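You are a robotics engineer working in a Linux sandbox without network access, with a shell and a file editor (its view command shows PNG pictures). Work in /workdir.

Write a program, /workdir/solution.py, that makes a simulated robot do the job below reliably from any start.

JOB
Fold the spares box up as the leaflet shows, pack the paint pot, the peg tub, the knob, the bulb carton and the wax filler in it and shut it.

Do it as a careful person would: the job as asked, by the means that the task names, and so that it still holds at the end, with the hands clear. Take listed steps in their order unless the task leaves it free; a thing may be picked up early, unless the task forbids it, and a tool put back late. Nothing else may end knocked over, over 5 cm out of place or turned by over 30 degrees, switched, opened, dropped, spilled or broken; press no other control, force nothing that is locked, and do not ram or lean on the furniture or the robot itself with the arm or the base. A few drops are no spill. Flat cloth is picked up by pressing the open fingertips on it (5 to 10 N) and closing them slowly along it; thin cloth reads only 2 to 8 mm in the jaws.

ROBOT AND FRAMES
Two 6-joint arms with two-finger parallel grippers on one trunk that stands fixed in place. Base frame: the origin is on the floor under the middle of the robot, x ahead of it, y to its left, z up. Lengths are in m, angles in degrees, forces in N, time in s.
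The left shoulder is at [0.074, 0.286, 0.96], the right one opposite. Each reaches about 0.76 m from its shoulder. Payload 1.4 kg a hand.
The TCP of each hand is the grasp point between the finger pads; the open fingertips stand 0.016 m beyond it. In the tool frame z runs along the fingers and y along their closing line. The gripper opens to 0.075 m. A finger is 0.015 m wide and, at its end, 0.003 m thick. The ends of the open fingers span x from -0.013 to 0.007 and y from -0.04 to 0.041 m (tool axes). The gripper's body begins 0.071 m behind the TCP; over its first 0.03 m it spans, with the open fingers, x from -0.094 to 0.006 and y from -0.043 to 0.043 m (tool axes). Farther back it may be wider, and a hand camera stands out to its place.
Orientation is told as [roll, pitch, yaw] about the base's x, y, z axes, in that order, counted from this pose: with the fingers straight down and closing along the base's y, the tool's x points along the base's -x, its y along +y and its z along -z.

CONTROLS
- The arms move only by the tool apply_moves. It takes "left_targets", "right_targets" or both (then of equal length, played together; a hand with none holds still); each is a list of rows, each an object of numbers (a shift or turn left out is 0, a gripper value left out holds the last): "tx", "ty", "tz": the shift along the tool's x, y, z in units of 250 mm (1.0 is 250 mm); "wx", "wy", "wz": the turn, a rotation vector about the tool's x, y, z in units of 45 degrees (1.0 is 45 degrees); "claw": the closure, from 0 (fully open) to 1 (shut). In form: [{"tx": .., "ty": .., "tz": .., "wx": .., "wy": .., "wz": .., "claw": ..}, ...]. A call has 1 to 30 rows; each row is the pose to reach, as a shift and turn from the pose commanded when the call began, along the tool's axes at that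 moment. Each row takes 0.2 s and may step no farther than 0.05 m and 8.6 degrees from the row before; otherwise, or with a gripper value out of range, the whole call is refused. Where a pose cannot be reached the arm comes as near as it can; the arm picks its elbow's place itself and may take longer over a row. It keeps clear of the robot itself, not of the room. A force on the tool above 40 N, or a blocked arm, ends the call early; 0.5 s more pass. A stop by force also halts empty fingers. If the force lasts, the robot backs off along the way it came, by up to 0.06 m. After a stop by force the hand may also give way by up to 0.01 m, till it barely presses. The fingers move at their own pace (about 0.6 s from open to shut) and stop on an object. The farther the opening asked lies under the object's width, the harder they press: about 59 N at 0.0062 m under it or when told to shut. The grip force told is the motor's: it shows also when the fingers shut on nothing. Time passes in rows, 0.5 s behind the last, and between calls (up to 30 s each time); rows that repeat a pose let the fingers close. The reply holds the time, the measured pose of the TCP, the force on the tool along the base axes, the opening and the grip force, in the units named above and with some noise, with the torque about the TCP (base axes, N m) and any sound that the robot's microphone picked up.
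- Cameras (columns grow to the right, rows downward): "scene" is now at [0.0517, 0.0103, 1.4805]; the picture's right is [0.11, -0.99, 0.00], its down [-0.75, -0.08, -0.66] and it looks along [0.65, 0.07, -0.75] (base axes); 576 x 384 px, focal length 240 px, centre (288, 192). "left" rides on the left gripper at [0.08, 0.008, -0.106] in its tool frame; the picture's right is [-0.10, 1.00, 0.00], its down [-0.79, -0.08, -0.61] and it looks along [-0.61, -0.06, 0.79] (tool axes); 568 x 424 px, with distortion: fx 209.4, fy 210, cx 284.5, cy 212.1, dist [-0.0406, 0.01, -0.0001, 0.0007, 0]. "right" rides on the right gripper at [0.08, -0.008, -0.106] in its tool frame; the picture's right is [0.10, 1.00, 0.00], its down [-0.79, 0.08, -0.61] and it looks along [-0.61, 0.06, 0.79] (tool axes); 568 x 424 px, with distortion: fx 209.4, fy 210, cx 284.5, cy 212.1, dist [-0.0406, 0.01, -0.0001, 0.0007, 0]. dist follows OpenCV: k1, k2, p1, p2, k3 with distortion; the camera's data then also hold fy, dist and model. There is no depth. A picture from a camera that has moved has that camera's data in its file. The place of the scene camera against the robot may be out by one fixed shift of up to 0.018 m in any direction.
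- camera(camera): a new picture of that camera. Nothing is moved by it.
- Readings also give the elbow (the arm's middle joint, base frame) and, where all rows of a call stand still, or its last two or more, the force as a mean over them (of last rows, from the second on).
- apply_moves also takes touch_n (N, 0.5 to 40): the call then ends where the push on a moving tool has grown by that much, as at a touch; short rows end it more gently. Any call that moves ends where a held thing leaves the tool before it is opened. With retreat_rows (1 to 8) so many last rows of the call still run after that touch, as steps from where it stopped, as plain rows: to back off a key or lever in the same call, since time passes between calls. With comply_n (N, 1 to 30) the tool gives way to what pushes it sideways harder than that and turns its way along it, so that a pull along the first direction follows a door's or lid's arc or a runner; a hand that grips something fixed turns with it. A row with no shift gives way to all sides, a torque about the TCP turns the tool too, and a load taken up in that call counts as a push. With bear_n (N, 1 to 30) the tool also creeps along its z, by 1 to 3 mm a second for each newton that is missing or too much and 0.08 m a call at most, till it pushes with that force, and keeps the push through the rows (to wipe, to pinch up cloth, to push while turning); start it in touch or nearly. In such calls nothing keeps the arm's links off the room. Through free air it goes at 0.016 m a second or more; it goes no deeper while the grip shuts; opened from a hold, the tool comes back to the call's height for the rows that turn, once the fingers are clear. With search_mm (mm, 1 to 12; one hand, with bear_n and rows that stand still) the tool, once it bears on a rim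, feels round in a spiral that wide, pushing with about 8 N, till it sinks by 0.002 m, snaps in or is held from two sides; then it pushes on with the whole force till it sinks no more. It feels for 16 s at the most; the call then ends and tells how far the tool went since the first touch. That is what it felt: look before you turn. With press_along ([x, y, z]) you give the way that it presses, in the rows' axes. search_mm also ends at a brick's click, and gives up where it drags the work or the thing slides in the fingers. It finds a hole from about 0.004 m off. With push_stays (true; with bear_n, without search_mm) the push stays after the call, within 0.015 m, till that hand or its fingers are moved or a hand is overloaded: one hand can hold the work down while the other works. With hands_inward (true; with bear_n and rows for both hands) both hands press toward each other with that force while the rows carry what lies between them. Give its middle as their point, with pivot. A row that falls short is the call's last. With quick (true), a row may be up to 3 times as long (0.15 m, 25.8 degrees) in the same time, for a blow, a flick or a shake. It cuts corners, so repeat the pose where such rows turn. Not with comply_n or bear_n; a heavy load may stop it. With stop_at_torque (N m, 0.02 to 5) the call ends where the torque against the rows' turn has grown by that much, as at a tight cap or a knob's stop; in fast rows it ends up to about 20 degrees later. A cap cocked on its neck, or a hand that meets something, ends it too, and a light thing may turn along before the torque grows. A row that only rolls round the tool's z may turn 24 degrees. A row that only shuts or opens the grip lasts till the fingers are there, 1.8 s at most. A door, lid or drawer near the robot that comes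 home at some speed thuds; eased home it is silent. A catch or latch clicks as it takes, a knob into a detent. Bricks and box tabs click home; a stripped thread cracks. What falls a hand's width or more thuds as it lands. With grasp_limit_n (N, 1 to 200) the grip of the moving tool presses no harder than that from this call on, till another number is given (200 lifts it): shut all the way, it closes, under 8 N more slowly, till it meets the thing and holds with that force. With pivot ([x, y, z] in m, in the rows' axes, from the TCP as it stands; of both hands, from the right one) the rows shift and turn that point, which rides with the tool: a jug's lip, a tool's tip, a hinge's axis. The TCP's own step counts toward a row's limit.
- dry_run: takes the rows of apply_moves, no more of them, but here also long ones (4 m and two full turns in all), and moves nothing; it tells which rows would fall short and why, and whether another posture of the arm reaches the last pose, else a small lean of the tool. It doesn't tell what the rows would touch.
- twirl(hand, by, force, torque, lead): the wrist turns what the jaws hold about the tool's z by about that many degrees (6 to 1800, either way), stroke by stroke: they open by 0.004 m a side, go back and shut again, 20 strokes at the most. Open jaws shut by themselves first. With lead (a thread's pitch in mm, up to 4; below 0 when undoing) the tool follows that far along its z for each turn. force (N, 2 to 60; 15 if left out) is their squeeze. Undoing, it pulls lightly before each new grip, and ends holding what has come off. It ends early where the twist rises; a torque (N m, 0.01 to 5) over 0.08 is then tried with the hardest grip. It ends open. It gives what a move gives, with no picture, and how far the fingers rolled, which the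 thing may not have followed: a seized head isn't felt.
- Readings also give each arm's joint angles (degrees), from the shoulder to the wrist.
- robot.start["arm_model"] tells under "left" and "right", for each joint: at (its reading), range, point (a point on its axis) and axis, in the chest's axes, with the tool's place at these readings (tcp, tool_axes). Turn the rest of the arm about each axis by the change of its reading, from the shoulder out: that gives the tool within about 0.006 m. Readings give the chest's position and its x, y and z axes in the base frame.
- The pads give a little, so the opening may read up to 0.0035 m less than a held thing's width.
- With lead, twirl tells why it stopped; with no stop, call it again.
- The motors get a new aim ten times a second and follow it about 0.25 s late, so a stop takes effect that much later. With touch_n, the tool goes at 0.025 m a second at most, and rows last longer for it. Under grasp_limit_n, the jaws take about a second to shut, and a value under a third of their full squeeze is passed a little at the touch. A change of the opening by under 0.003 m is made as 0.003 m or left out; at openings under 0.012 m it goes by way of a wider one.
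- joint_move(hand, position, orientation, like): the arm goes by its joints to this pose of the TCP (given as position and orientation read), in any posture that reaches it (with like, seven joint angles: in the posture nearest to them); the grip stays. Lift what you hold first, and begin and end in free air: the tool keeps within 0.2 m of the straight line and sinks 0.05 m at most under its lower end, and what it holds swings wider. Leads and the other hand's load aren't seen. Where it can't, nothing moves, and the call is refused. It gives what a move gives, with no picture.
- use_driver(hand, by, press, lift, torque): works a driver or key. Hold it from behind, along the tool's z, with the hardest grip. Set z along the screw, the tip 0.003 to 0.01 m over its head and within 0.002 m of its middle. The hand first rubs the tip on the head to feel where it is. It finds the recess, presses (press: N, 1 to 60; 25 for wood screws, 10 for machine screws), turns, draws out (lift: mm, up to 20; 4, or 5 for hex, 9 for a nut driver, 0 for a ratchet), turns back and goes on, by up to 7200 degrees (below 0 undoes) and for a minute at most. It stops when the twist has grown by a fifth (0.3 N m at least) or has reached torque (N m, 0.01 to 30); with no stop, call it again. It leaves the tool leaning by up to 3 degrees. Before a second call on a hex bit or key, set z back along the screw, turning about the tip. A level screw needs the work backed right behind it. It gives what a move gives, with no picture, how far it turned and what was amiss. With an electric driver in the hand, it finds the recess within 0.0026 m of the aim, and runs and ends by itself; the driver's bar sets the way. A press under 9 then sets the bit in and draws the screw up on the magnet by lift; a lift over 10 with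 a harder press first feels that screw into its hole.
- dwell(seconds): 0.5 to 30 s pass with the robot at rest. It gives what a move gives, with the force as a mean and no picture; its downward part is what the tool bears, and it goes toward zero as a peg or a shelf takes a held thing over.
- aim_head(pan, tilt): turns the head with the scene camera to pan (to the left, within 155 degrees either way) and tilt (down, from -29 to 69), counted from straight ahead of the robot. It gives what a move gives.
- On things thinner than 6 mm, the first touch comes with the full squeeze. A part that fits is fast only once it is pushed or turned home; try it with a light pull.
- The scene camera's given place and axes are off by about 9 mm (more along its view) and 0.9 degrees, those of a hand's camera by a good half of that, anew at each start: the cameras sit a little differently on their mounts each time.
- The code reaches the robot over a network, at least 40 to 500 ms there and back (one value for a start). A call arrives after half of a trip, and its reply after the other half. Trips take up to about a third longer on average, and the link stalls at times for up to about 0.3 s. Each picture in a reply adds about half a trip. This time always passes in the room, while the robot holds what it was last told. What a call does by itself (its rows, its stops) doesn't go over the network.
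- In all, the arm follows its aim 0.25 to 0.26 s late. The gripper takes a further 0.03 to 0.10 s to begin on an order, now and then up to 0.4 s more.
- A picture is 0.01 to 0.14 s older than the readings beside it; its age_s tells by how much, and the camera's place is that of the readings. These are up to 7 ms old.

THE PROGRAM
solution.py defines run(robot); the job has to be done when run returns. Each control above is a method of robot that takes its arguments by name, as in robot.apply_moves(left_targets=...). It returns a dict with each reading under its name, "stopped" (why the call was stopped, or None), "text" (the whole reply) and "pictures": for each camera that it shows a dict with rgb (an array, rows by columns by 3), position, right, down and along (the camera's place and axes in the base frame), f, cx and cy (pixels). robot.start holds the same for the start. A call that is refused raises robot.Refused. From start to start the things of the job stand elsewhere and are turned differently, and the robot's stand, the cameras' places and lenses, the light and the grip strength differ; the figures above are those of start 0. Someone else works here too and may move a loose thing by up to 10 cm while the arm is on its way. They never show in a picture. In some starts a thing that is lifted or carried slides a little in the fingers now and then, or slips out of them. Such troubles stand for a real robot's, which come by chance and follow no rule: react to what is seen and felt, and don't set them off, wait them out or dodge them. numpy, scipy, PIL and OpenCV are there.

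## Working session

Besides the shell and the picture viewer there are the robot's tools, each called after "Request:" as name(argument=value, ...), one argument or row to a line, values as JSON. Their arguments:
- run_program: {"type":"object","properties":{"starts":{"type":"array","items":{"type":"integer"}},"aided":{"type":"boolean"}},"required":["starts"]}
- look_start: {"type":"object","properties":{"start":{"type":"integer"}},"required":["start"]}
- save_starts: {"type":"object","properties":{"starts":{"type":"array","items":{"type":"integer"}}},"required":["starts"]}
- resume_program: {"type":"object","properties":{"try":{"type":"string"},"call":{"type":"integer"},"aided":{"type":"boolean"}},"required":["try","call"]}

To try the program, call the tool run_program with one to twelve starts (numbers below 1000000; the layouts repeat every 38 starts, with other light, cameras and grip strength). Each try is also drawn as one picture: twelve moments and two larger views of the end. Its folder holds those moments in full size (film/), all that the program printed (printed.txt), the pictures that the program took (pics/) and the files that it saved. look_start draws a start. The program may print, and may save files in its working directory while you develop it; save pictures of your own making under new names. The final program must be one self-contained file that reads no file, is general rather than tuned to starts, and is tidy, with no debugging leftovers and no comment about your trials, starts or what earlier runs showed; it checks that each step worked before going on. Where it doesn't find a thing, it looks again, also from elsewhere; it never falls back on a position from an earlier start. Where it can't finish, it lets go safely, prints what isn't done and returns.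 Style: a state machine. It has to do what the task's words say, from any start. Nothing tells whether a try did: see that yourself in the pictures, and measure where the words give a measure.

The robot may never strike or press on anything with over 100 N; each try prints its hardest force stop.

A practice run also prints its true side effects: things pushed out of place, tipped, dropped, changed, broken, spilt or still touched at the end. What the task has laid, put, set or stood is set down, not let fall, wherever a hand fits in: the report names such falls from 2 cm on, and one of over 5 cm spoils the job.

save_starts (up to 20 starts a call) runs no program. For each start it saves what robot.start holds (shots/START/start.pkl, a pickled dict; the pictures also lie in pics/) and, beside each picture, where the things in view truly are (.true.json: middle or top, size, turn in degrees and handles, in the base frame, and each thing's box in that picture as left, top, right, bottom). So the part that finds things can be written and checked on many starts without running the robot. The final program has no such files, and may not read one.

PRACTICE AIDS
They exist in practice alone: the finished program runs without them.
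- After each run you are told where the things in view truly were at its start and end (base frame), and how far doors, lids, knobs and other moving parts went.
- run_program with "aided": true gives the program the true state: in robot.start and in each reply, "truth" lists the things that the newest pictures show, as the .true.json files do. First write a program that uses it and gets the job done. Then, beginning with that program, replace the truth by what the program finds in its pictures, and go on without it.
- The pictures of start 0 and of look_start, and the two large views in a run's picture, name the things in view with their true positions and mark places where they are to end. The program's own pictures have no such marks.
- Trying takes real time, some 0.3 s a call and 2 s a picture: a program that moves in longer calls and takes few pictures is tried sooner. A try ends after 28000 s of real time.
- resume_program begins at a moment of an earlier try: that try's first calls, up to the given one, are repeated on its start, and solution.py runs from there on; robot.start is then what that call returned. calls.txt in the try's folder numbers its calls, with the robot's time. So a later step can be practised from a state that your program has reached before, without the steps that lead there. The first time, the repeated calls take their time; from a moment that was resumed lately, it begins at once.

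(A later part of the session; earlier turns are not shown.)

```bash
cd /workdir && cat src/4_rig.py src/5_plan.py
```

```text
# ---------------------------------------------------------------------------------------------
# The robot: moves and pictures in the work frame
# ---------------------------------------------------------------------------------------------

ROW_TURN = 7.5
HEAD = dict(pan=0, tilt=62)
OPEN_TIPS = np.array([[0.005, -0.0395, -0.001], [0.005, 0.0395, -0.001]])


def told_pose(data):
    """The pose that a picture's own data give for its camera."""
    pose = shift(*np.subtract(data['position'], TABLE_GUESS * Z))
    axes = np.array([data['right'], data['down'], data['along']]).T
    pose[:3, :3] = Rotation.from_matrix(axes).as_matrix()
    return pose


def between(start, end, fraction):
    change = vector_from(inv(start) @ end)
    return start @ pose_from(change * fraction)


def rows_needed(start, end, step):
    change = vector_from(inv(start) @ end)
    return max(1, int(np.ceil(max(norm(change[:3]) / step, np.degrees(norm(change[3:])) / ROW_TURN))))


class Rig:
    """Moves the hands to where they should truly be, and takes pictures with true poses."""

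    def __init__(self, robot):
        self.robot = robot
        self.reading = robot.start
        self.arms = {side: Arm(side) for side in (LEFT, RIGHT)}
        self.commanded = {side: self.read_pose(side) for side in self.arms}
        self.camera_seats = {side: inv(self.read_pose(side)) @ told_pose(robot.start['pictures'][arm.name])
                             for side, arm in self.arms.items()}
        self.scene_error = np.eye(4)
        self.colours = {}
        self.sounds = ''

    def read_pose(self, side):
        name = self.arms[side].name
        attitude = np.eye(4)
        attitude[:3, :3] = Rotation.from_euler('xyz', self.reading[f'{name}_orientation'], True).as_matrix()
        place = np.subtract(self.reading[f'{name}_position'], TABLE_GUESS * Z)
        return shift(*place) @ attitude @ DOWN @ TIP_FROM_TCP

    def joints(self, side):
        return self.arms[side].solve(self.read_pose(side))[0]

    def pose(self, side):
        return self.arms[side].true_pose(self.joints(side))

    def aim(self, side):
        """Where the hand has been told to be; it lies beyond whatever the hand presses on."""
        arm = self.arms[side]
        return arm.true_pose(arm.solve(self.commanded[side])[0])

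    def gap(self, side):
        return self.reading[f'{self.arms[side].name}_finger_gap']

    def grip_force(self, side):
        return self.reading[f'{self.arms[side].name}_grip_force']

    def resync(self, side, share=1.0):
        """Take the measured pose for the commanded one, where that is no longer known."""
        self.commanded[side] = between(self.commanded[side], self.read_pose(side), share)

    def rows(self, side, poses, gap):
        origin, rows = inv(self.commanded[side] @ inv(TIP_FROM_TCP)), []
        for pose in poses:
            change = vector_from(origin @ pose @ inv(TIP_FROM_TCP)) / np.repeat([0.25, np.pi / 4], 3)
            rows.append(dict(zip(('tx', 'ty', 'tz', 'wx', 'wy', 'wz'), change.tolist())))
            if gap is not None:
                rows[-1]['claw'] = float(np.clip(1 - gap / FULL_GAP, 0, 1))
        return rows

    def send(self, paths, gap=None, **options):
        """Play poses, given as readings, by one hand or both. Returns why they were stopped."""
        for first in range(0, max(map(len, paths.values())), 30):
            parts = {side: poses[first:first + 30] for side, poses in paths.items()}
            targets = {f'{SIDE_NAME[side]}_targets': self.rows(side, poses, gap)
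                       for side, poses in parts.items()}
            try:
                self.reading = self.robot.apply_moves(**targets, **options)
            except self.robot.Refused as refusal:
                raise Setback(f'a move was refused: {refusal}') from None
            self.sounds += self.reading['text'].partition('heard:')[2].partition('\n')[0]
            stopped = self.reading['stopped'] or ('out of reach' in self.reading['text'] and 'out of reach')
            for side, poses in parts.items():
                self.commanded[side] = self.read_pose(side) if stopped else poses[-1]
            if stopped:
                return stopped
        return None

    def move(self, side, poses, gap=None, step=0.02):
        """Move the fingertips through these poses along straight lines."""
        self.move_together({side: poses}, gap, step)

    def move_together(self, paths, gap=None, step=0.02):
        dense = {side: [self.aim(side)] for side in paths}
        for poses in zip(*paths.values()):
            legs = [(rows, rows[-1], pose) for rows, pose in zip(dense.values(), poses)]
            count = max(rows_needed(start, end, step) for _, start, end in legs)
            for rows, start, end in legs:
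                rows += [between(start, end, (k + 1) / count) for k in range(count)]
        for side, rows in dense.items():
            arm, rows = self.arms[side], np.array(rows[1:])
            if arm.reach(rows)[1].min() < -0.004:
                raise Setback(f'the {arm.name} hand cannot reach')
            dense[side] = arm.links(arm.joints_for(rows))[-1]
        stopped = self.send(dense, gap)
        if stopped and not ('held thing' in stopped and gap is not None):
            raise Setback(f'a move was stopped: {stopped}')
        if stopped:  # the robot takes card that yields between moving jaws for a lost load
            self.move_together({side: poses[-1:] for side, poses in paths.items()}, gap, step)

    def swing(self, side, route, gap=None):
        """Move through a list of joint angles, evenly in the joints."""
        arm, dense = self.arms[side], []
        for start, end in zip([arm.solve(self.commanded[side])[0]] + route[:-1], route):
            fine = arm.links(np.linspace(start, end, 11))[-1]
            changes = np.array([vector_from(change) for change in inv(fine[:-1]) @ fine[1:]])
            count = 10 * max(norm(changes[:, :3], axis=1).max() / 0.04,
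                             np.degrees(norm(changes[:, 3:], axis=1).max()) / ROW_TURN)
            dense += list(np.linspace(start, end, int(count) + 2)[1:])
        stopped = self.send({side: arm.links(np.array(dense + dense[-1:]))[-1]}, gap)
        if stopped:
            raise Setback(f'the {arm.name} arm was stopped: {stopped}')
        self.resync(side, 0.3)

    def jaws(self, side, gap, force=200):
        self.send({side: [self.commanded[side]]}, gap, grasp_limit_n=force)
        return self.gap(side)

    def wait(self, seconds):
        self.reading = self.robot.dwell(seconds=seconds)

    def camera_pose(self, side, joints):
        arm = self.arms[side]
        return arm.true_pose(joints) @ self.camera_seats[side] @ arm.mount

    def picture(self, side=None):
        """A picture from a hand's camera, or from the scene camera."""
        name = self.arms[side].name if side else 'scene'
        data = self.robot.camera(camera=name)['pictures'][name]
        if side:
            joints = self.arms[side].solve(told_pose(data) @ inv(self.camera_seats[side]))[0]
            picture = Picture(data, self.camera_pose(side, joints), joints)
            for way in (1, -1):
                finger = (FINGER_HULL + Y * self.gap(side) / 2) * [1, way, 1]
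                picture.fingers |= picture.silhouette(carry(self.arms[side].true_pose(joints), finger))
        else:
            picture = Picture(data, told_pose(data) @ self.scene_error)
        return picture.set_colours(self.colours[side]) if side in self.colours else picture


# ---------------------------------------------------------------------------------------------
# Calibration: the flat blank serves as the target
# ---------------------------------------------------------------------------------------------

FIXED_CREASES = [1e-3] * (len(BLANK.names) - 1)


def sight_blank(picture, blank):
    """The camera's pose as the flat blank shows it, and a weight matrix for it; or None."""
    told = picture.pose
    for x, y in itertools.product((0, 0.035, -0.035), repeat=2):
        picture.pose = shift(x, y) @ told
        picture.set_colours(picture.card_colours(blank))
        _, poses, information = fit_box(blank, [picture], np.r_[1e-6, 1e-6, 1e-4, FIXED_CREASES],
                                        [(0.03, 0.08)], (0.04, 0.04, 0.03, 0.02, 0.01, 0.005, 0.003, 0.003))
        found, expected = agreement(blank, [picture], poses).sum(1)
        if found > max(70, 0.8 * expected):
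            spread = inv(information[-6:, -6:]) + np.diag(np.repeat([0.0006, 0.002], 3) ** 2)
            return poses[0], np.linalg.cholesky(inv(spread)).T
    picture.pose = told
    return None


def fingertip_pixels(pictures):
    """Where a hand's open fingertips show: they alone stay dark in all of its pictures."""
    brightness = np.percentile([picture.rgb.mean(2) for picture in pictures], 80, axis=0)
    column, row = np.int32(pictures[0].centre) - [0, 62]
    tips = []
    for left in (column - 95, column):
        patch = cv2.resize(brightness[row:row + 100, left:left + 95].astype(np.float32), None,
                           fx=4, fy=4, interpolation=cv2.INTER_CUBIC)
        dark = patch < (np.percentile(patch[-120:], 10) + np.median(patch[:200])) / 2
        rows, columns = np.nonzero(largest_part(dark))
        end = rows < rows.min() + 10
        tips.append([left + (columns[end].mean() + 0.5) / 4 - 0.5, row + rows.min() / 4 - 0.5])
    return np.array(tips)


def calibrate(rig, sightings, fingertips):
    """Set the arms' errors from sightings (side, picture, pose, weights) and fingertip pixels."""
    def misfit(x):
        stand = pose_from(np.r_[x[:3] * 0.02, 0, 0, x[3] * 0.02])
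        misfits = [x]
        for (side, arm), errors in zip(rig.arms.items(), x[4:].reshape(2, -1)):
            arm.set_errors(ERROR_MEAN + ERROR_SPREAD * errors, stand)
            own = [sighting[1:] for sighting in sightings if sighting[0] == side]
            if not own:
                continue
            pictures, seen, weights = zip(*own)
            seen, told = np.array(seen), rig.camera_pose(side, np.array([p.joints for p in pictures]))
            turns = Rotation.from_matrix(seen[:, :3, :3] @ inv(told[:, :3, :3])).as_rotvec()
            misfits.append(np.einsum('nij,nj->ni', weights, np.c_[(seen - told)[:, :3, 3], turns]).ravel())
            if side in fingertips:
                pixels = pictures[0].project(OPEN_TIPS, rig.camera_seats[side] @ arm.mount)
                misfits.append((pixels - fingertips[side]).ravel() / 0.7)
        return np.concatenate(misfits)

    best = least_squares(misfit, np.zeros(4 + 2 * len(ERROR_MEAN)), loss='soft_l1', f_scale=3,
                         ftol=1e-4).x
    return misfit(best)[len(best):]


# ---------------------------------------------------------------------------------------------
# Planning: where the box has to lie for a step, and how the arms get to their poses
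# ---------------------------------------------------------------------------------------------

AMPLE, ENOUGH, SCANT = 0.028, 0.012, 0.002  # room to spare
PLACES = np.array(list(itertools.product(span(0.27, 0.55, 0.02), span(-0.16, 0.28, 0.02),
                                         span(-48, 104, 8))))
NEARBY = np.array(list(itertools.product(span(-0.02, 0.02, 0.005), span(-0.02, 0.02, 0.005),
                                         span(-8, 8, 2))))


def leaning(side, lean=0.0, pitch=0.0, yaw=0.0):
    """A hand that leans out to one side, its fingers pitched forward, turned about their line."""
    return turn(X, -side * lean) @ turn(Y, -pitch) @ turn(Z, yaw) @ DOWN


def parked_pose(side):
    """Out of the scene camera's view of the table."""
    return shift(0.275, 0.455 * side, 0.315) @ turn(Z, 35 * side) @ leaning(side, pitch=35)


def watching_pose(side):
    """Out of the way, with the hand's camera on the place where the box is worked on."""
    return shift(0.36, 0.03 + 0.27 * side, 0.27) @ turn(Z, -60 * side) @ leaning(side, pitch=25)


def distance_between(places, place):
    change = places - place
    return np.hypot(change[..., 0], change[..., 1]) + 0.003 * abs(change[..., 2])


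class Rehearsal:
    """Takes the place of a Performer to note the poses that a step needs, in the box frame."""

    def __init__(self, box):
        self.box = box.changed(pose=np.eye(4))
        self.hands, self.gaps, self.moments = {}, {}, []

    def angle(self, name):
        return self.box.angles[name]

    def expect(self, angles):
        self.box = self.box.changed(angles)

    def move(self, side, poses, gap=None, step=None):
        self.gaps[side] = self.gaps.get(side, FULL_GAP) if gap is None else gap
        self.moments += [(side, pose, self.gaps[side], self.hands.get(-side))
                         for pose in poses[:-1:3] + poses[-1:]]
        self.hands[side] = poses[-1]

    def reach(self, side, pose, gap):
        self.move(side, [pose], gap)

    def leave(self, side):
        self.hands.pop(side, None)

    def tip(self, side):
        return self.hands[side][:3, 3]

    def table_offset(self, side, pose):
        return 0.0

    def jaws(self, side, gap, force=None):
        self.gaps[side] = gap

    def grip(self, side, reads):
        self.gaps[side] = reads[1]

    def heard(self, sound):
        return True

    def pinch(self, side, gap):
        return True

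    def lever(self, side, path, stride, most):
        self.move(side, path[::4] + path[-1:])

    def steer(self, side, path):
        self.move(side, path)

    def press(self, side, pose, force=None):
        self.move(side, [pose])

    def _pass(self, *arguments, **options):
        """What happens without a change of pose needs no rehearsal."""

    look = wait = _pass
    sink = press


class Planner:
    def __init__(self, rig, room):
        self.arms, self.camera_seats, self.room = rig.arms, rig.camera_seats, room

    def box_room(self, box, poses):
        """How much room the box has, folded as it is, at each of these poses."""
        points = carry(poses, box.changed(pose=np.eye(4)).edges()[0][::4])
        floor = carry(poses, BLANK.corners[0])
        on_table = np.minimum(Room.read(self.room.on_table, points).min(-1) + 0.075,
                              Room.read(self.room.on_table, floor).min(-1) + 0.015)
        return np.minimum(on_table, 2 * self.room.clearance(points, np.zeros(points.shape[-2])))

    def arm_room(self, side, poses, other_poses, hand=hand_balls(0.05)):
        """How much room an arm has at each of these poses, beside the other arm at its own."""
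        joints, room = self.arms[side].reach(poses)
        balls = self.arms[side].balls(joints)
        other_balls = self.arms[-side].balls(self.arms[-side].reach(other_poses)[0])
        middles = carry(poses, hand[:, :3])
        over_table = np.where(middles[..., 2] < 0.008, Room.read(self.room.on_table, middles), 1)
        return np.min([room, trunk_clearance(*balls) - 0.004, ball_clearance(*balls, *other_balls),
                       self.room.clearance(middles, hand[:, 3]), over_table.min(-1)], 0)

    def step_room(self, moments, poses, room, least):
        """The least room during a step, for the box at each pose; exact only above `least`."""
        room = np.minimum(room, AMPLE)
        mixed = sorted(enumerate(moments), key=lambda entry: entry[0] % 7)
        for thorough, (_, (side, hand, gap, other)) in itertools.product((False, True), mixed):
            alive = np.flatnonzero(room > least)
            if not len(alive):
                break
            if thorough:
                beside = watching_pose(-side) if other is None else poses[alive] @ other
                found = self.arm_room(side, poses[alive] @ hand, beside, hand_balls(gap))
            else:
                found = self.arms[side].reach(poses[alive] @ hand)[1]
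            room[alive] = np.minimum(room[alive], found)
        return room

    def choose(self, step, styles, box, places):
        """The best of these places and styles for a step: its room, the place and the style."""
        poses = placed(*places.T)
        free = self.box_room(box, poses)
        effort = 0.012 * distance_between(places, place_of(box.pose))
        best = (-0.02, -0.02, places[0], None)
        for ranks in sorted(itertools.product(*(range(len(ways)) for ways in styles.values())), key=sum):
            style = {name: ways[rank] for (name, ways), rank in zip(styles.items(), ranks)}
            cost = effort + 0.0012 * sum(ranks)
            if best[0] + cost.min() < AMPLE:
                rehearsal = Rehearsal(box)
                step(rehearsal, **style)
                room = self.step_room(rehearsal.moments, poses, free, best[0] + cost)
                k = (room - cost).argmax()
                if room[k] - cost[k] > best[0]:
                    best = (room[k] - cost[k], room[k], places[k], style)
        return best[1:]

    def best_place(self, step, styles, box):
        """Where and how a step is best made: on a coarse grid, then on a fine one round that."""
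        room, place, style = self.choose(step, styles, box, PLACES)
        if room < AMPLE - 0.008:
            return self.choose(step, styles, box, place + NEARBY)
        return room, place, style

    def calibration_views(self, side, blank, count=8):
        """Hand poses, as unlike as may be, from which the hand's camera sees most of the blank."""
        arm = self.arms[side]
        x, y, z, lean, pitch, yaw = np.random.default_rng(0).uniform(
            [0.25, -0.15, 0.09, -50, -10, -100], [0.52, 0.28, 0.22, 50, 45, 100], (6000, 6)).T
        poses = np.concatenate([[raised(watching_pose(side), 0.0), shift(0.36, 0.15 * side, 0.28) @ leaning(side, pitch=25)],
                                shift(x, y, z) @ leaning(side, lean, pitch, yaw)])
        marks = carry(blank.pose, np.array(list(itertools.product((-0.17, -0.07, 0.07, 0.26), (-0.12, 0.12), [0]))))
        right, down, along = np.moveaxis(carry(inv(poses @ self.camera_seats[side]), marks), -1, 0)
        seen = ((abs(right) < 1.25 * along) & (abs(down) < 0.95 * along)).sum(-1)
        good = ((seen >= 7) & (self.arm_room(side, poses, parked_pose(-side)) > 0.035)
                & (carry(poses, HAND_BALLS[:, :3])[..., 2].min(-1) > 0.11))
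        good[:2] = True
        poses = poses[good]
        joints, chosen = arm.reach(poses)[0], [1, 0]
        apart = norm((joints[:, None] - joints) * [1.5, 1.5, 1.5, 1, 1, 0.7], axis=-1)
        while len(chosen) < count:
            chosen.append(apart[chosen].min(0).argmax())
        tour = [chosen.pop(0)]
        while chosen:
            tour.append(chosen.pop(apart[tour[-1], chosen].argmin()))
        return poses[tour]

    def slide_path(self, box, goal):
        """Places that lead the box to the goal without touching anything on the table."""
        start = place_of(box.pose)
        needed = min(ENOUGH, self.box_room(box, placed(*np.array([start, goal]).T)).min()) - 0.006
        vias = PLACES[self.box_room(box, placed(*PLACES.T)) > needed]
        vias = vias[np.argsort(distance_between(vias, start) + distance_between(vias, goal))]
        for via in [(start + goal) / 2, *vias[::1 + len(vias) // 1500]]:
            path = np.vstack([np.linspace(start, via, 9)[:-1], np.linspace(via, goal, 9)])
            if self.box_room(box, placed(*path.T)).min() > needed:
                return path
        raise Setback('there is no free way to slide the box')

    def slide_holds(self, box, path):
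        """What leads the box farthest along a path: one hand on a wall, or else both hands'
        fingertips on the card. Returns the holds, what the jaws should read, and that far a path."""
        square = turn(Z, -path[:, 2].mean())
        options = [({side: hold}, reads) for hold, reads in wall_holds(box) for side in SIDE_NAME] or [
            ({side: shift(x) @ square @ pin_pose(side, side * 0.075, pitch) for side in SIDE_NAME}, None)
            for x, pitch in itertools.product((0.05, 0.01, 0.1, 0.15), (15, 30))]
        local, poses, rated = box.changed(pose=np.eye(4)), placed(*path.T), []
        for rank, (holds, reads) in enumerate(options):
            room = np.full(len(path), AMPLE)
            for (side, hold), back in itertools.product(holds.items(), (0, 0.06)):
                other = poses @ holds[-side] if -side in holds else watching_pose(-side)
                room = np.minimum(room, self.arm_room(side, poses @ backed(hold, back), other))
                room[:] *= local.clearance(carry(hold, HAND_BALLS[:, :3]), HAND_BALLS[:, 3]) > 0.012
            room = np.minimum.accumulate(room)
            count = int((room > SCANT).sum())
            rated.append((count, room[count - 1] - 5e-5 * rank, rank))
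        count, _, rank = max(rated)
        if count < 3:
            raise Setback('no hand can slide the box')
        return *options[rank], path[:count]

    def route(self, side, start, goal, other_joints, box, load=np.zeros((0, 4))):
        """Joint angles that lead an arm from start to goal, clear of everything."""
        arm = self.arms[side]
        other = self.arms[-side].balls(other_joints)
        hand = np.vstack([hand_balls(FULL_GAP), load])

        def room(joints):
            balls = arm.balls(joints)
            middles = carry(arm.true_pose(joints), hand[:, :3])
            return np.min([trunk_clearance(*balls), ball_clearance(*balls, *other),
                           self.room.clearance(middles, hand[:, 3]), box.clearance(middles, hand[:, 3]),
                           (middles[..., 2] - hand[:, 3]).min(-1)], 0)

        def via(pose):
            return np.clip(arm.reach(pose)[0], JOINT_RANGE[0] + 4, JOINT_RANGE[1] - 4)

        ends = [[[]] + [[via(shift(x, 0, z) @ arm.true_pose(end))]
                        for x, z in ((0, 0.05), (0, 0.11), (0.04, 0.17))] for end in (start, goal)]
        middles = [[], [via(raised(watching_pose(side), 0.04))]]
        routes = [first + middle + last + [goal]
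                  for first, middle, last in itertools.product(ends[0], middles, ends[1])]
        routes.sort(key=lambda route: abs(np.diff([start] + route, axis=0))[:, :5].sum())
        at_ends, rated = room(np.array([start, goal])), []
        for route in routes:
            joints = np.vstack([np.linspace(a, b, 14) for a, b in zip([start] + route, route)])
            places = arm.links(joints)[-1][:, :3, 3]
            from_ends = norm(places - places[[0, -1], None], axis=-1)
            wanted = np.minimum((at_ends[:, None] - 0.003 + 0.1 * from_ends).min(0), 0.025)
            rated.append((room(joints) - wanted).min())
            if rated[-1] >= 0:
                break
        return routes[int(np.argmax(rated))]
```

```bash
cd /workdir && cat src/6_folds.py
```

```text
# ---------------------------------------------------------------------------------------------
# The folds. Each is written in the box frame; `do` is a Rehearsal or the Performer.
#
# A fresh crease is stiff and springs flat again unless it is bent past about 30 degrees. After
# that it is soft, and comes back to about two thirds of the fold: so all folds go well past square.
# ---------------------------------------------------------------------------------------------

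SET_TIME = 7  # seconds for which a fold is held
ONE_CARD, DOUBLE_WALL = (0.001, 0.006), (0.005, 0.013)  # what the jaws read on them

# The flaps that are folded by gripping and twisting: the way up, how far, and a frame on the crease.
Flap = collections.namedtuple('Flap', 'side over crease')
FLAPS = {'left side': Flap(LEFT, 137, shift(0, SIDE_Y, CARD / 2)),
         'right side': Flap(RIGHT, 137, shift(0, -SIDE_Y, CARD / 2)),
         'left lid wing': Flap(LEFT, 148, shift(0.19, WING_Y, CARD / 2)),
         'right lid wing': Flap(RIGHT, 148, shift(0.19, -WING_Y, CARD / 2)),
         'lid flap': Flap(LEFT, 120, shift(FLAP_X, 0, CARD / 2) @ turn(Z, -90))}


def flap_grip(name, angle, pitch, along=0.0):
    """Fingers on both faces of a flap that stands at this angle."""
    side, _, crease = FLAPS[name]
    return crease @ turn(X, side * angle) @ shift(along, side * 0.019) @ leaning(side, 90, pitch)


def wall_grip(side, angle, pitch):
    return flap_grip(f'{SIDE_NAME[side]} side', angle, pitch)


def front_grip(side, lean, along=0.035):
    """Fingers on both faces of the finished front wall."""
    return shift(-0.0735, side * along, 0.022) @ leaning(side, lean, 0, -90 * side)


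def wall_holds(box):
    """Grips on the walls that stand, each with what the jaws should read."""
    holds = [(wall_grip(side, box.angles[f'{name} side'], pitch), ONE_CARD) for pitch in (15, 0, 30, -20)
             for side, name in SIDE_NAME.items() if box.angles[f'{name} side'] > 60]
    if box.angles['inner wall'] > 75:
        holds += [(front_grip(side, lean, 0.0), DOUBLE_WALL) for lean in (0, 20, -20) for side in SIDE_NAME]
    return holds


def tipping_hold(side, wall, slant):
    """A grip on the front wall or on this hand's side wall, and what the jaws should read."""
    if wall == 'front':
        return front_grip(side, slant), DOUBLE_WALL
    return shift(x=0.028) @ wall_grip(side, 89, slant), ONE_CARD


def nosed_up(angle):
    """The box tipped on its front edge, so that the lid leaves the table."""
    return turn(Y, -angle, (-0.078, 0, 0))


def take(do, side, pose, gap, reads):
    """Come down over a wall, check on the way that the box still lies there, and grip it."""
    do.reach(side, backed(pose, 0.055), gap)
    do.look(side)
    do.move(side, [pose], gap)
    do.grip(side, reads)


def take_side_wall(do, side, pitch):
    take(do, side, wall_grip(side, do.angle(f'{SIDE_NAME[side]} side'), pitch), 0.04, ONE_CARD)


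def let_go(do, side, pose, gap=0.025):
    do.jaws(side, gap)
    do.move(side, [backed(pose, 0.055)])
    do.leave(side)


def pin_pose(side, y, pitch):
    return shift(0, y, CARD) @ leaning(side, 20, pitch)


def pin(do, side, pose, force):
    """Hold the card down with closed fingers."""
    do.reach(side, backed(pose, 0.06), 0.0)
    do.look(side)
    do.move(side, [raised(pose, 0.01)])
    do.press(side, pose, force)
    return pose


def unpin(do, side, pose):
    do.move(side, [pose], step=0.008)
    do.move(side, [backed(pose, 0.07)])


def start_side_by_edge(do, side, pitch, along):
    """Pin one side and lift the blank by its other edge, till that side's crease has given."""
    def on_edge(angle, push):
        (cos, sin), (half_cos, _) = cos_sin(angle), cos_sin(angle / 2)
        tip = shift(along, side * (SIDE_Y - 0.26 * cos + push * half_cos), (0.26 - push / 2) * sin)
        return tip @ turn(Y, -0.6 * angle - pitch) @ leaning(-side, 8) @ shift(y=side * FULL_GAP / 2)

    beside = on_edge(0, -0.018)
    do.reach(-side, raised(beside, 0.06), FULL_GAP)
    pinned = pin(do, side, pin_pose(side, side * 0.124, 15), 18)
    do.move(-side, [raised(beside, 0.012)])
    floor = do.table_offset(-side, beside)
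    path = [(0, 0.0), (0, 0.035)] + [(angle, 0.035 + angle * 2e-4) for angle in span(8, 46)]
    do.move(-side, [raised(on_edge(*at), floor - 0.001) for at in path], step=0.008)
    do.wait(2)
    path = [(angle, 0.03) for angle in span(38, 8)] + [(3, 0.025), (2, -0.015)]
    do.move(-side, [raised(on_edge(*at), floor) for at in path], step=0.012)
    do.move(-side, [raised(beside, 0.06)])
    unpin(do, side, pinned)


def start_side_by_wall(do, side, pitch, along):
    """Pin one side and lift the blank by the opposite wall, till that side's crease has given."""
    def lifted(angle):
        return (turn(X, -side * angle, (0, side * SIDE_Y, CARD / 2)) @ shift(along)
                @ wall_grip(-side, 85 - 0.7 * angle, pitch))

    take(do, -side, shift(along) @ wall_grip(-side, do.angle(f'{SIDE_NAME[-side]} side'), pitch), 0.04, ONE_CARD)
    pinned = pin(do, side, pin_pose(side, side * 0.124, 15), 17)
    do.move(-side, [lifted(angle) for angle in span(0, 60)])
    do.wait(2)
    do.move(-side, [lifted(angle) for angle in span(60, 0)])
    let_go(do, -side, lifted(0))
    unpin(do, side, pinned)


def scoop_pose(name, lean, pitch, gap, out, height, along=0.0):
    """Open jaws aslant before a flap, the lower fingertip so far out from the crease."""
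    side, _, crease = FLAPS[name]
    pose = crease @ shift(along, side * out, height - CARD / 2) @ leaning(side, lean, pitch)
    return pose @ shift(y=np.sign(pose[2, 1]) * gap / 2)


def twist_up(do, side, name, grip, first, top):
    """Fold a gripped flap right over, which presses the rest of the box on the table."""
    last = min(88, 0.69 * top)
    do.move(side, [grip(angle) for angle in span(first, top)])
    do.wait(SET_TIME)
    do.move(side, [grip(angle) for angle in span(top, last)])
    do.expect({name: 0.69 * top - 15})
    do.jaws(side, 0.025)
    do.move(side, [raised(grip(last), 0.055)])


def fold_further(do, name, side, pitch):
    """Take a flap that stands already, but not upright enough, and fold it right over."""
    grip, first = partial(flap_grip, name, pitch=pitch), np.clip(do.angle(name) + 10, 55, 90)
    take(do, side, grip(first), 0.05, ONE_CARD)
    twist_up(do, side, name, grip, first, FLAPS[name].over)


def fold_side(do, side, pitch, along, helper_pitch, helper_along):
    name = f'{SIDE_NAME[side]} side'
    scoop = partial(scoop_pose, name, 42, pitch, 0.03, along=along)
    grip = partial(flap_grip, name, pitch=pitch, along=along)
    start = start_side_by_wall if do.angle(f'{SIDE_NAME[-side]} side') > 50 else start_side_by_edge
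    start(do, side, helper_pitch, helper_along)
    do.expect({name: max(9, do.angle(name))})
    do.reach(side, scoop(0.062, 0.05), 0.03)
    pinned = pin(do, -side, shift(helper_along) @ pin_pose(-side, 0.0, helper_pitch + 5), 12)
    do.look(side)
    do.move(side, [scoop(0.06, 0.014)])
    floor = do.table_offset(side, scoop(0.06, 0.003)) + 0.003
    path = ((0.058, 0.002), (0.038, 0.002), (0.028, 0.008), (0.02, 0.022), (0.012, 0.034), (0.006, 0.02))
    do.move(side, [scoop(out, floor + height) for out, height in path], step=0.008)
    do.move(side, [grip(48)])
    do.grip(side, ONE_CARD)
    unpin(do, -side, pinned)
    do.leave(-side)
    twist_up(do, side, name, grip, 48, FLAPS[name].over)


def fold_ear(do, side, end, askew, pitch, helper_pitch):
    """Twist an ear in while the other hand holds the opposite wall. The jaws start askew to it."""
    name, wall = f'{SIDE_NAME[side]} {end} ear', f'{SIDE_NAME[side]} side'
    way = -1 if end == 'front' else 1

    def grip(wall_angle, angle, jaw_angle):
        panel = Box(np.eye(4), {wall: wall_angle, name: angle}).frame(name)
        askew_by = turn(Y, -way * (jaw_angle - angle))
        return (panel @ shift(way * (EAR_X + 0.022), side * 0.13, CARD / 2) @ askew_by
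                @ turn(X, -90 * side) @ turn(Z, 90 - 90 * way) @ leaning(side, 0, pitch))

    take_side_wall(do, -side, helper_pitch)
    first = do.angle(name)
    jaws = max(askew, first)
    do.reach(side, backed(grip(do.angle(wall), first, jaws), 0.05), 0.07)
    do.look(side)
    do.move(side, [grip(do.angle(wall), first, jaws)])
    do.move(side, [grip(77, first + (jaws - first) / 3, jaws)], 0.0)
    do.grip(side, ONE_CARD)
    do.move(side, [grip(76, angle, angle) for angle in span(jaws, 140)])
    do.wait(SET_TIME)
    do.move(side, [grip(76, angle, angle) for angle in span(140, 85)])
    do.expect({name: 80})
    let_go(do, side, grip(76, 85, 85))
    let_go(do, -side, wall_grip(-side, do.angle(f'{SIDE_NAME[-side]} side'), helper_pitch))


def raise_front_wall(do, side, slide, pitch):
    """Stand the box on its nose: the table then folds the front wall up."""
    def tipped(angle):
        nose = shift(slide * angle / 85, 0, -0.004 * min(1, angle / 10))
        wall = upright + (89 - upright) * min(1, angle / 20)
        return nose @ turn(Y, -angle, (-WALL_X, 0, CARD / 2)) @ shift(x=0.01) @ wall_grip(side, wall, pitch)

    upright = do.angle(f'{SIDE_NAME[side]} side')
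    take(do, side, tipped(0), 0.04, ONE_CARD)
    do.move(side, [tipped(angle) for angle in span(0, 85)])
    do.wait(SET_TIME)
    do.move(side, [tipped(angle) for angle in span(85, 0)])
    do.expect({'front wall': 40})
    let_go(do, side, tipped(0))


def roll_front_wall(do, side, lean, helper_pitch):
    """Push the front flap up and over the ears with the back of a finger, then pinch it home."""
    def inner_tip(x, z, gap):
        pose = shift(x, side * 0.03, z) @ leaning(side, lean, 0, -90 * side)
        return pose @ shift(y=-np.sign(pose[0, 1]) * gap / 2)

    def behind_edge(angle):
        cos, sin = cos_sin(angle)
        return -WALL_X - 0.1 * cos - 0.004, 0.1 * sin - 0.013

    take_side_wall(do, -side, helper_pitch)
    do.move(-side, [wall_grip(-side, 90, helper_pitch)])
    first = min(do.angle('front wall'), 60)
    x, z = behind_edge(first)
    do.reach(side, inner_tip(x - 0.018, z + 0.05, 0), 0.0)
    path = [(x - 0.018, z)] + [behind_edge(angle) for angle in span(first, 90, 12)]
    path += [(-0.0735 + 0.036 * sin, 0.05 + 0.036 * cos) for cos, sin in map(cos_sin, (0, 20))]
    do.move(side, [inner_tip(*at, 0) for at in path], step=0.012)
    do.move(side, [inner_tip(-0.0735 + 0.036 * sin, 0.05 + 0.036 * cos, 0.05)
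                   for cos, sin in map(cos_sin, (45, 70, 90))], 0.05, step=0.012)
    do.expect({'front wall': 90, 'wall top': 70, 'inner wall': 30})
    let_go(do, -side, wall_grip(-side, 90, helper_pitch))
    for x, z, gap in ((-0.043, 0.03, 0.05), (-0.05, 0.025, 0.04), (-0.052, 0.01, 0.036),
                      (-0.056, -0.003, 0.029), (-0.06, -0.008, 0.022), (-0.062, 0.017, 0.02)):
        do.move(side, [inner_tip(x, z, gap)], gap, step=0.012)
    click_inner_wall(do, side, lean)


def click_inner_wall(do, side, lean):
    """Pinch the double wall, and let the pads creep down it: they drag the tabs into their slots."""
    low = raised(front_grip(side, lean, 0.03), -0.007)
    do.jaws(side, 0.0)
    for squeeze in (15, 12, 20, 20):
        do.jaws(side, 0.028)
        do.sink(side, low)
        if do.pinch(side, 0.0088):
            do.jaws(side, 0.0, squeeze)
            for force in span(squeeze, 1.65 * squeeze, 3.5):
                do.press(side, low, force)
                if do.heard('click') or do.tip(side)[2] < 0.005:
                    break
            do.move(side, [low], step=0.008)
        if do.heard('click'):
            break
    else:
        raise Setback('the tabs did not click home')
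    do.expect({'front wall': 90, 'wall top': 80, 'inner wall': 100}
              | {f'{name} {part}': 89 for name in SIDE_NAME.values() for part in ('side', 'front ear')})
    let_go(do, side, low, 0.03)


def fold_lid_flap(do, name, pitch, holder, share):
    """One hand tips the box, so that the other gets a finger under a flap of the lid."""
    side = FLAPS[name].side
    scoop, grip = partial(scoop_pose, name, 45, pitch), partial(flap_grip, name, pitch=pitch)
    hold, reads = tipping_hold(-side, *holder)
    do.reach(side, scoop(FULL_GAP, 0.075, 0.06), FULL_GAP)
    take(do, -side, hold, 0.035, reads)
    do.look(side)
    do.move(side, [scoop(FULL_GAP, 0.075, 0.018)])
    do.move(-side, [nosed_up(8.5 if name == 'lid flap' else 11) @ hold])
    do.move(side, [scoop(FULL_GAP, 0.018, 0.018)], step=0.012)
    do.move(-side, [hold])
    do.move(side, [scoop(0.03, out, 0.02) for out in (0.014, 0.006)], 0.03, step=0.008)
    do.move(side, [grip(45)])
    do.grip(side, ONE_CARD)
    let_go(do, -side, hold, 0.03)
    twist_up(do, side, name, grip, 45, 95 + share * (FLAPS[name].over - 95))


def behind_lid(side, angle, x, pitch, y=0.075, off=0.003):
    """Closed fingers from one side at the lid's outer face, when it has been raised by an angle."""
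    lid = Box(np.eye(4), {'back wall': min(angle, 90), 'lid': max(angle - 90, 0)}).frame('lid')
    tip = carry(lid, np.array([[x, side * y, -off]]))[0]
    return shift(*tip) @ leaning(side, 48, pitch - min(angle, 110) / 5)


def raise_back_wall(do, side, pitch, lean, along):
    """Tip the box, put closed fingers under the lid close to the back wall, and lever it up."""
    def rod(angle, **place):
        return behind_lid(side, angle, 0.165, pitch, **place)

    hold = front_grip(-side, lean, along)
    do.reach(side, raised(rod(0, y=0.15), 0.07), 0.0)
    take(do, -side, hold, 0.035, DOUBLE_WALL)
    do.look(side)
    do.move(-side, [nosed_up(9) @ hold])
    do.move(side, [rod(0, y=0.15, off=-0.007), rod(0, y=0.085, off=-0.007)], step=0.012)
    do.move(-side, [raised(hold, -0.012)])
    do.lever(side, [rod(angle) for angle in span(6, 87, 2)], 0.015, 12)
    do.wait(SET_TIME)
    do.move(side, [rod(angle, off=0.01) for angle in span(80, 40, 20)] + [rod(35, y=0.17, off=0.02)])
    do.expect({'back wall': 42, 'lid': 2})
    let_go(do, -side, hold, 0.03)


def astride(side, point, gap, lean, pitch=20):
    """Jaws that close along the box's x, with the front fingertip at a point."""
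    pose = shift(*point) @ leaning(side, lean, pitch, -90 * side)
    return pose @ shift(y=np.sign(pose[0, 1]) * gap / 2)


def push_lid(do, side, pitch, last):
    """Push the lid from behind till it has been raised by this angle. Returns the hand's pose."""
    def rod(angle, off=0.003):
        x, y = (np.interp(angle, (70, 115), ends) for ends in ((0.22, 0.225), (0.075, 0.035)))
        return behind_lid(side, angle, x, pitch, y, off)

    first = do.angle('back wall') + do.angle('lid')
    do.move(side, [rod(first, 0.035)])
    do.lever(side, [rod(angle) for angle in span(first - 8, last, 2)], 0.02, 8)
    return rod


def shut_lid(do, side, pitch, lean):
    """Crease the lid while the other hand holds the box, bring it over, and tuck its flap in."""
    def beside_lid():
        return behind_lid(side, do.angle('back wall') + do.angle('lid'), 0.22, pitch, 0.15, 0.035)

    if do.angle('lid') < 10:
        hold = front_grip(-side, 40, 0.06)
        do.reach(side, beside_lid(), 0.0)
        take(do, -side, hold, 0.035, DOUBLE_WALL)
        do.look(side)
        rod = push_lid(do, side, pitch, 127)
        do.wait(3)
        do.move(side, [rod(angle, 0.012) for angle in span(120, 60, 12)])
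        do.expect({'back wall': 48, 'lid': 15})
        do.move(side, [beside_lid()])
        do.move(-side, [hold])
        let_go(do, -side, hold, 0.03)
    do.reach(side, beside_lid(), 0.0)
    stop = astride(-side, (-0.081, side * 0.03, 0.02), 0, lean, 40)
    do.reach(-side, shift(-0.02, 0, 0.04) @ stop, 0.0)
    do.look(-side)
    do.move(-side, [shift(-0.01) @ stop, stop], step=0.01)
    rod = push_lid(do, side, pitch, 153)
    do.expect({'back wall': 89, 'lid': 64})
    tuck_flap(do, side, lean, stop, rod(153, 0.04))


def tuck_flap(do, side, lean, stop, clear):
    """One finger keeps the lid down and the other bends the flap in behind the front wall, while
    the other hand backs the box up. The flap's spring then holds the lid shut."""
    def jaws_at(x, z, gap=0.038):
        return astride(-side, (x, -side * 0.01, z), gap, lean)

    backing = astride(side, (0.089, side * 0.01, 0.025), 0, 25, 0)
    do.move(-side, [shift(-0.035) @ stop, jaws_at(-0.125, 0.14), jaws_at(-0.075, 0.145)], 0.038)
    do.look(-side)
    do.move(-side, [jaws_at(-0.072, 0.115), jaws_at(-0.073, 0.088)], step=0.01)
    do.move(side, [clear, shift(0.025, 0, 0.07) @ backing, shift(0.02) @ backing])
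    do.move(side, [backing], step=0.008)
    do.steer(-side, [jaws_at(*at) for at in ((-0.065, 0.085), (-0.057, 0.081), (-0.057, 0.071),
                                             (-0.058, 0.061), (-0.059, 0.053))])
    do.move(-side, [jaws_at(-0.075, 0.055), jaws_at(-0.09, 0.052)], step=0.008)
    do.press(-side, jaws_at(-0.09, 0.037), 5)
    do.wait(SET_TIME)
    do.expect({'back wall': 90, 'lid': 90, 'lid flap': 90, 'left lid wing': 88, 'right lid wing': 88})
    do.move(side, [shift(0.02) @ backing, shift(0.025, 0, 0.07) @ backing])
    do.move(-side, [jaws_at(-0.09, 0.04), jaws_at(-0.095, 0.11)], step=0.01)
```

```bash
cd /workdir && cat src/7_performer.py src/9_job.py
```

```text
# ---------------------------------------------------------------------------------------------
# Carrying the steps out
# ---------------------------------------------------------------------------------------------

OWN_CAMERA, OTHER_CAMERA = (0.0007, 0.002), (0.003, 0.006)  # slack of a camera's shift and turn


class Performer:
    """Carries steps out with the rig, and keeps track of the box."""

    def __init__(self, rig, planner, box):
        self.rig, self.planner, self.box = rig, planner, box

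    def angle(self, name):
        return self.box.angles[name]

    def expect(self, angles):
        self.box = self.box.changed(angles)

    def move(self, side, poses, gap=None, step=0.02):
        self.rig.move(side, self.box.pose @ np.array(poses), gap, step)

    def travel(self, side, pose, gap=None, **load):
        """Take a hand through free air to a pose in the work frame."""
        rig, arm = self.rig, self.rig.arms[side]
        if arm.reach(pose)[1] < -0.004:
            raise Setback(f'the {arm.name} hand cannot reach')
        rig.swing(side, self.planner.route(side, rig.joints(side), arm.joints_for(pose),
                                           rig.joints(-side), self.box, **load), gap)

    def reach(self, side, pose, gap):
        self.travel(side, self.box.pose @ pose, gap)

    def leave(self, side):
        if norm(vector_from(inv(self.rig.pose(side)) @ watching_pose(side))) > 0.06:
            self.travel(side, watching_pose(side), FULL_GAP)

    def tip(self, side):
        return (inv(self.box.pose) @ self.rig.pose(side))[:3, 3]

    def table_offset(self, side, pose):
        """Press lightly on the table, and tell how much higher than in this pose the hand stays."""
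        self.press(side, raised(pose, -0.003), 2)
        return np.clip(self.tip(side)[2] - pose[2, 3], -0.002, 0.008)

    def wait(self, seconds):
        self.rig.wait(seconds)

    def jaws(self, side, gap, force=200):
        return self.rig.jaws(side, gap, force)

    def heard(self, sound):
        """Whether there was such a sound since the hands last came clear."""
        return sound in self.rig.sounds

    def grip(self, side, reads):
        gap = self.rig.jaws(side, 0.0)
        if not reads[0] < gap < reads[1]:
            raise Setback(f'the jaws read {gap * 1000:.0f} mm where they should hold the card')

    def push(self, side, poses, forces, step=0.01):
        """Move through poses against what resists with these forces."""
        forces = np.array(forces) @ self.box.pose[:3, :3].T
        self.rig.move(side, self.rig.arms[side].pushing(self.box.pose @ np.array(poses), forces), step=step)

    def press(self, side, pose, force):
        self.push(side, [pose], [-force * Z], 0.005)

    def lever(self, side, path, stride, most):
        """Follow a path against a crease, with no more than so many newtons. The arms are soft:
        the hand is led on from where it has got to, and the box gives with the hand that holds it."""
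        path = np.array(path)
        points = path[:, :3, 3]
        lengths = np.r_[0, np.cumsum(norm(np.diff(points, axis=0), axis=1))]
        tangents = unit(np.gradient(points, axis=0))
        rest, held_at = self.box.pose, self.rig.pose(-side)[:2, 3]
        force, last = 0.0, -stride
        while force <= most:
            self.box = self.box.changed(pose=shift(*self.rig.pose(-side)[:2, 3] - held_at) @ rest)
            at = norm(points - self.tip(side), axis=1).argmin()
            if lengths[at] > lengths[-1] - stride / 4:
                return
            gain, last = (lengths[at] - last) / stride, max(last, lengths[at])
            force = max(0.0, force + np.interp(gain, (0.2, 0.9, 2), (1, 0, -1.5)))
            ahead = min(np.searchsorted(lengths, lengths[at] + stride), len(path) - 1)
            self.push(side, [path[ahead]], [force * tangents[(at + ahead) // 2]], 0.015)
        if lengths[at] < lengths[-1] - stride:
            raise Setback('the card does not give way')

    def steer(self, side, path):
        """Bring the fingertips to each pose in turn, against springy card, by aiming beyond it.
        The box gives with the other hand."""
        rest, held_at, lead = self.box.pose, self.rig.pose(-side)[:2, 3], np.zeros(3)
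        for pose in path:
            for _ in range(4):
                self.move(side, [shift(*lead) @ pose], step=0.008)
                self.box = self.box.changed(pose=shift(*self.rig.pose(-side)[:2, 3] - held_at) @ rest)
                miss = pose[:3, 3] - self.tip(side)
                lead = np.clip(lead + 0.8 * miss, -0.012, [0.03, 0.012, 0.012])
                if norm(miss) < 0.002:
                    break

    def sink(self, side, pose):
        """Lower the hand against friction, no harder than it takes to get to the pose."""
        for force in range(0, 12, 2):
            self.press(side, pose, force)
            if self.tip(side)[2] < pose[2, 3] + 0.001:
                break
        self.move(side, [pose])

    def pinch(self, side, gap):
        """Squeeze and ease off, over and over, till the jaws come this close. Tells if they did."""
        for _ in range(12):
            if self.jaws(side, 0.0) < gap and self.rig.grip_force(side) > 42:
                return True
            self.jaws(side, self.rig.gap(side) + 0.004)
        return False

    def track(self, pictures, slacks, place_slack, crease_slack, reaches):
        """Fit the box to pictures. Returns the cameras' poses and how well the edges agree."""
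        creases = [crease_slack if self.angle(name) > 3 else crease_slack / 5 for name in BLANK.names[1:]]
        self.box, poses, _ = fit_box(self.box, pictures, np.r_[place_slack, creases], slacks, reaches)
        found, expected = agreement(self.box, pictures, poses).sum(1)
        return poses, found / max(expected, 1)

    def look(self, side):
        """Find the box again as this hand sees it, just before the hand goes for it."""
        before = place_of(self.box.pose)
        pictures = [self.rig.picture(side), self.rig.picture()]
        agreed = self.track(pictures, (OWN_CAMERA, OTHER_CAMERA), (0.006, 0.006, 2), 5,
                            (0.012, 0.008, 0.005, 0.003, 0.003))[1]
        if agreed < 0.55 or distance_between(place_of(self.box.pose), before) > 0.03:
            raise Setback('the box is not where it was')

    def inspect(self, doubtful=()):
        """With both hands clear, find the box and how far these creases are folded."""
        for side in (LEFT, RIGHT):
            self.leave(side)
        self.rig.sounds = ''
        pictures = [self.rig.picture(side) for side in (None, LEFT, RIGHT)]
        slacks = [OTHER_CAMERA] * 3
        self.track(pictures, slacks, (0.02, 0.02, 6), 8, (0.03, 0.02, 0.012, 0.006, 0.003))
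        return pictures

    def slide(self, goal):
        """Slide the box towards a place, as far as the hands can without a new hold."""
        holds, reads, path = self.planner.slide_holds(self.box, self.planner.slide_path(self.box, goal))
        for side, hold in holds.items():
            if reads:
                take(self, side, hold, 0.04, reads)
            else:
                pin(self, side, hold, 3)
        path += (place_of(self.box.pose) - path[0]) * np.linspace(1, 0, len(path))[:, None]
        aims = {}
        for side, hold in holds.items():
            poses = placed(*path.T) @ hold
            drag = 1.5 * unit(np.gradient(poses[:, :3, 3], axis=0)) - 3 * Z
            aims[side] = poses if reads else self.rig.arms[side].pushing(poses, drag)
        self.rig.move_together(aims, step=0.015)
        self.box = self.box.changed(pose=placed(*path[-1]))
        for side, hold in holds.items():
            (let_go if reads else unpin)(self, side, hold)


# ---------------------------------------------------------------------------------------------
# The job as a state machine: each state is a method that returns the next one
# ---------------------------------------------------------------------------------------------

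# The leaflet's steps in their order; the folds within one step are free. For each fold: the angles
# that show it done, its moves, and the styles in which these can be made, the best first.
Fold = collections.namedtuple('Fold', 'least step styles')
LEAFLET = [
    *({f'{name} side': Fold({f'{name} side': 62}, partial(fold_side, side=side),
                            dict(pitch=(20, 30, 8, 38, -5), along=(0, -0.04, 0.04),
                                 helper_pitch=(15, 30, 0), helper_along=(0, 0.035, -0.045)))}
      for side, name in SIDE_NAME.items()),
    {f'{name} {end} ear': Fold({f'{name} {end} ear': 60}, partial(fold_ear, side=side, end=end),
                               dict(askew=(45,), pitch=(0, 10, -10, 20, -20), helper_pitch=(20,)))
     for side, name in SIDE_NAME.items() for end in ('front', 'back')},
    {'front wall': Fold({'front wall': 25}, raise_front_wall,
                        dict(side=(LEFT, RIGHT), slide=(0.09, 0.05, 0.12), pitch=(-15,)))},
    {'inner wall': Fold({'front wall': 80, 'wall top': 60, 'inner wall': 75}, roll_front_wall,
                        dict(side=(RIGHT, LEFT), lean=(0, 10), helper_pitch=(0, -15, 15)))},
    {name: Fold({name: 35}, partial(fold_lid_flap, name=name),
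                dict(pitch=(30, 38, 20), holder=(('front', 0), ('front', 20), ('side', 5), ('side', -10)), share=(1, 0)))
     for name in ('lid flap', 'left lid wing', 'right lid wing')},
    {f'{name} further': Fold({name: 55 if name == 'lid flap' else 75}, partial(fold_further, name=name),
                dict(side=(LEFT, RIGHT), pitch=(30, 20, 38, 10)))
     for name in ('lid flap', 'left lid wing', 'right lid wing')},
    {'back wall': Fold({'back wall': 25}, raise_back_wall,
                       dict(side=(LEFT, RIGHT), pitch=(20, 30), lean=(0, 20), along=(0.04,)))},
    {'packing': Fold({}, reach_into_box, dict(side=(RIGHT, LEFT), pitch=(10, 25), heading=(0, 45)))},
    {'lid': Fold({'back wall': 82, 'lid': 82}, shut_lid,
                 dict(side=(LEFT, RIGHT), pitch=(25, 35, 15), lean=(10, 20, 0)))}]
FOLDS = {name: fold for step in LEAFLET for name, fold in step.items()}
MOST_TRIES, MOST_SETBACKS = 4, 25


class Job:
    def __init__(self, robot):
        self.rig = Rig(robot)
        self.room = self.planner = self.do = self.packer = self.task = self.style = self.to_fold = None
        self.tries = collections.Counter()

    def run(self, state):
        while state:
            try:
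                state = state()
            except Setback as setback:
                print(f'Setback: {setback}.')
                self.tries['setbacks'] += 1
                state = self.recover if self.tries['setbacks'] < MOST_SETBACKS else self.give_up

    def survey(self):
        """Clear the view, and find the blank, the table's edges and what else stands there."""
        rig = self.rig
        for side, arm in rig.arms.items():
            x, y, _ = rig.pose(side)[:3, 3]
            lifted = (shift(max(x, 0.3), y, 0.3) @ turn(Z, np.degrees(np.arctan2(y - arm.foot[1], 0.25)))
                      @ leaning(side, pitch=30))
            rig.swing(side, [arm.joints_for(pose) for pose in (lifted, parked_pose(side))], FULL_GAP)
        rig.reading = rig.robot.aim_head(**HEAD)
        rig.scene_error, rig.colours = np.eye(4), {}
        picture = rig.picture()
        blank, poses, _ = fit_box(search_blank(picture), [picture], np.r_[0.02, 0.02, 4, FIXED_CREASES],
                                  [(0.012, 0.015)], (0.02, 0.02, 0.01, 0.006, 0.003, 0.003))
        found, expected = agreement(blank, [picture], poses).sum(1)
        if found < max(60, 0.7 * expected):
            raise Setback('the flat blank is not to be seen')
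        rig.scene_error, picture.pose = inv(picture.pose) @ poses[0], poses[0]
        rig.colours[None] = picture.card_colours(blank)
        self.room = Room(picture, blank)
        self.planner = Planner(rig, self.room)
        self.do = Performer(rig, self.planner, blank)
        self.packer = Packer(self.do)
        for name in SPARES:
            self.packer.find(name, [picture], 0.2)
        return self.calibrate

    def calibrate(self):
        """Let each hand see the blank from all sides, to learn where the hands truly are."""
        rig, blank, sightings, fingertips = self.rig, self.do.box, [], {}
        for side in rig.arms:
            pictures = []
            for pose in self.planner.calibration_views(side, blank):
                self.do.travel(side, pose, FULL_GAP)
                pictures.append(rig.picture(side))
                sighting = sight_blank(pictures[-1], blank)
                if sighting:
                    sightings.append((side, pictures[-1], *sighting))
                    if sum(seen[0] == side for seen in sightings) == 1:
                        calibrate(rig, sightings, fingertips)
            self.do.travel(side, parked_pose(side))
            colours = [picture.colours for by, picture, *_ in sightings if by == side]
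            if len(colours) < 5:
                raise Setback('the blank was not seen often enough')
            fingertips[side], rig.colours[side] = fingertip_pixels(pictures), np.median(colours, 0)
        picture = rig.picture()
        found, expected = agreement(blank, [picture], [picture.pose]).sum(1)
        if found < 0.7 * expected:
            raise Setback('the blank was moved')
        calibrate(rig, sightings, fingertips)
        self.task = 'left side'
        return self.inspect

    def inspect(self):
        """See how far the job has got, and take up the first thing that is not done."""
        scene = self.do.inspect(FOLDS[self.task].least if self.task in FOLDS else ())[0]
        if self.do.angle('lid') < 45:
            for name in SPARES:
                self.packer.find(name, [scene], 0.14)
        for step in LEAFLET:
            self.to_fold = [name for name in step if self.is_due(name)]
            if self.to_fold:
                return self.position
        return None

    def is_due(self, task):
        if task == 'packing':
            return len(self.packer.packed) < len(SPARES)
        return any(self.do.angle(crease) < least for crease, least in FOLDS[task].least.items())

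    def best_fold(self, plan):
        """Of the folds that are due, the first with ample room, or else the one with the most."""
        plans = []
        for name in self.to_fold:
            plans.append((*plan(FOLDS[name].step, FOLDS[name].styles, self.do.box), name))
            if plans[-1][0] > AMPLE - 0.008:
                break
        return max(plans, key=lambda plan: plan[0])

    def position(self):
        """Slide the box to where both arms can do one of the folds that are due."""
        room, _, self.style, self.task = self.best_fold(
            partial(self.planner.choose, places=place_of(self.do.box.pose)[None]))
        if room < ENOUGH:
            best, place, _, task = self.best_fold(self.planner.best_place)
            if best > room + 0.005 and self.tries[task, 'slide'] < 5:
                self.tries[task, 'slide'] += 1
                self.do.slide(place)
                self.do.inspect()
                return self.position
        return self.pack if self.task == 'packing' else self.fold

    def fold(self):
        self.tries[self.task] += 1
        if self.style is None or self.tries[self.task] > MOST_TRIES:
            return self.give_up
        FOLDS[self.task].step(self.do, **self.style)
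        return self.inspect

    def pack(self):
        if len(self.packer.packed | self.room.spares) < len(SPARES):
            return self.seek
        name, plan = next_transfer(self.planner, self.do.box, self.packer.packed, self.style['side'])
        self.tries[name] += 1
        if self.tries[name] > 3 * MOST_TRIES:
            return self.give_up
        try:
            self.packer.transfer(name, plan)
        except Lost:
            del self.room.spares[name]
        return self.inspect

    def seek(self):
        """Look all over the table for what is missing: with the head, then with each hand."""
        def all_found(picture):
            missing = SPARES.keys() - self.packer.packed - self.room.spares.keys()
            return all([self.packer.find(name, [picture]) for name in missing])

        rig = self.rig
        for side in rig.arms:
            self.do.travel(side, parked_pose(side), FULL_GAP)
        for pan in (-30, 30, 0):
            rig.reading = rig.robot.aim_head(**HEAD | dict(pan=pan))
            found = all_found(rig.picture())
        for side, bearing in itertools.product((RIGHT, LEFT), (20, 45, 0, 70)):
            if not found:
                view = turn(Z, -side * bearing, rig.arms[side].foot) @ shift(0.5, 0.3 * side, 0.24)
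                self.do.travel(side, view @ leaning(side, pitch=20))
                found = all_found(rig.picture(side))
                self.do.travel(side, parked_pose(side))
        return self.inspect if found else self.give_up

    def recover(self):
        """Let go of everything and draw back."""
        for side in self.rig.arms:
            self.rig.resync(side)
            if self.rig.pose(side)[2, 3] < 0.12:
                self.rig.jaws(side, max(self.rig.gap(side), 0.025))
                self.rig.move(side, [raised(backed(self.rig.pose(side), 0.03), 0.05)])
        return self.inspect if self.task else self.survey

    def give_up(self):
        print(f'Not done: {self.task}.')


def run(robot):
    job = Job(robot)
    job.run(job.survey)
```

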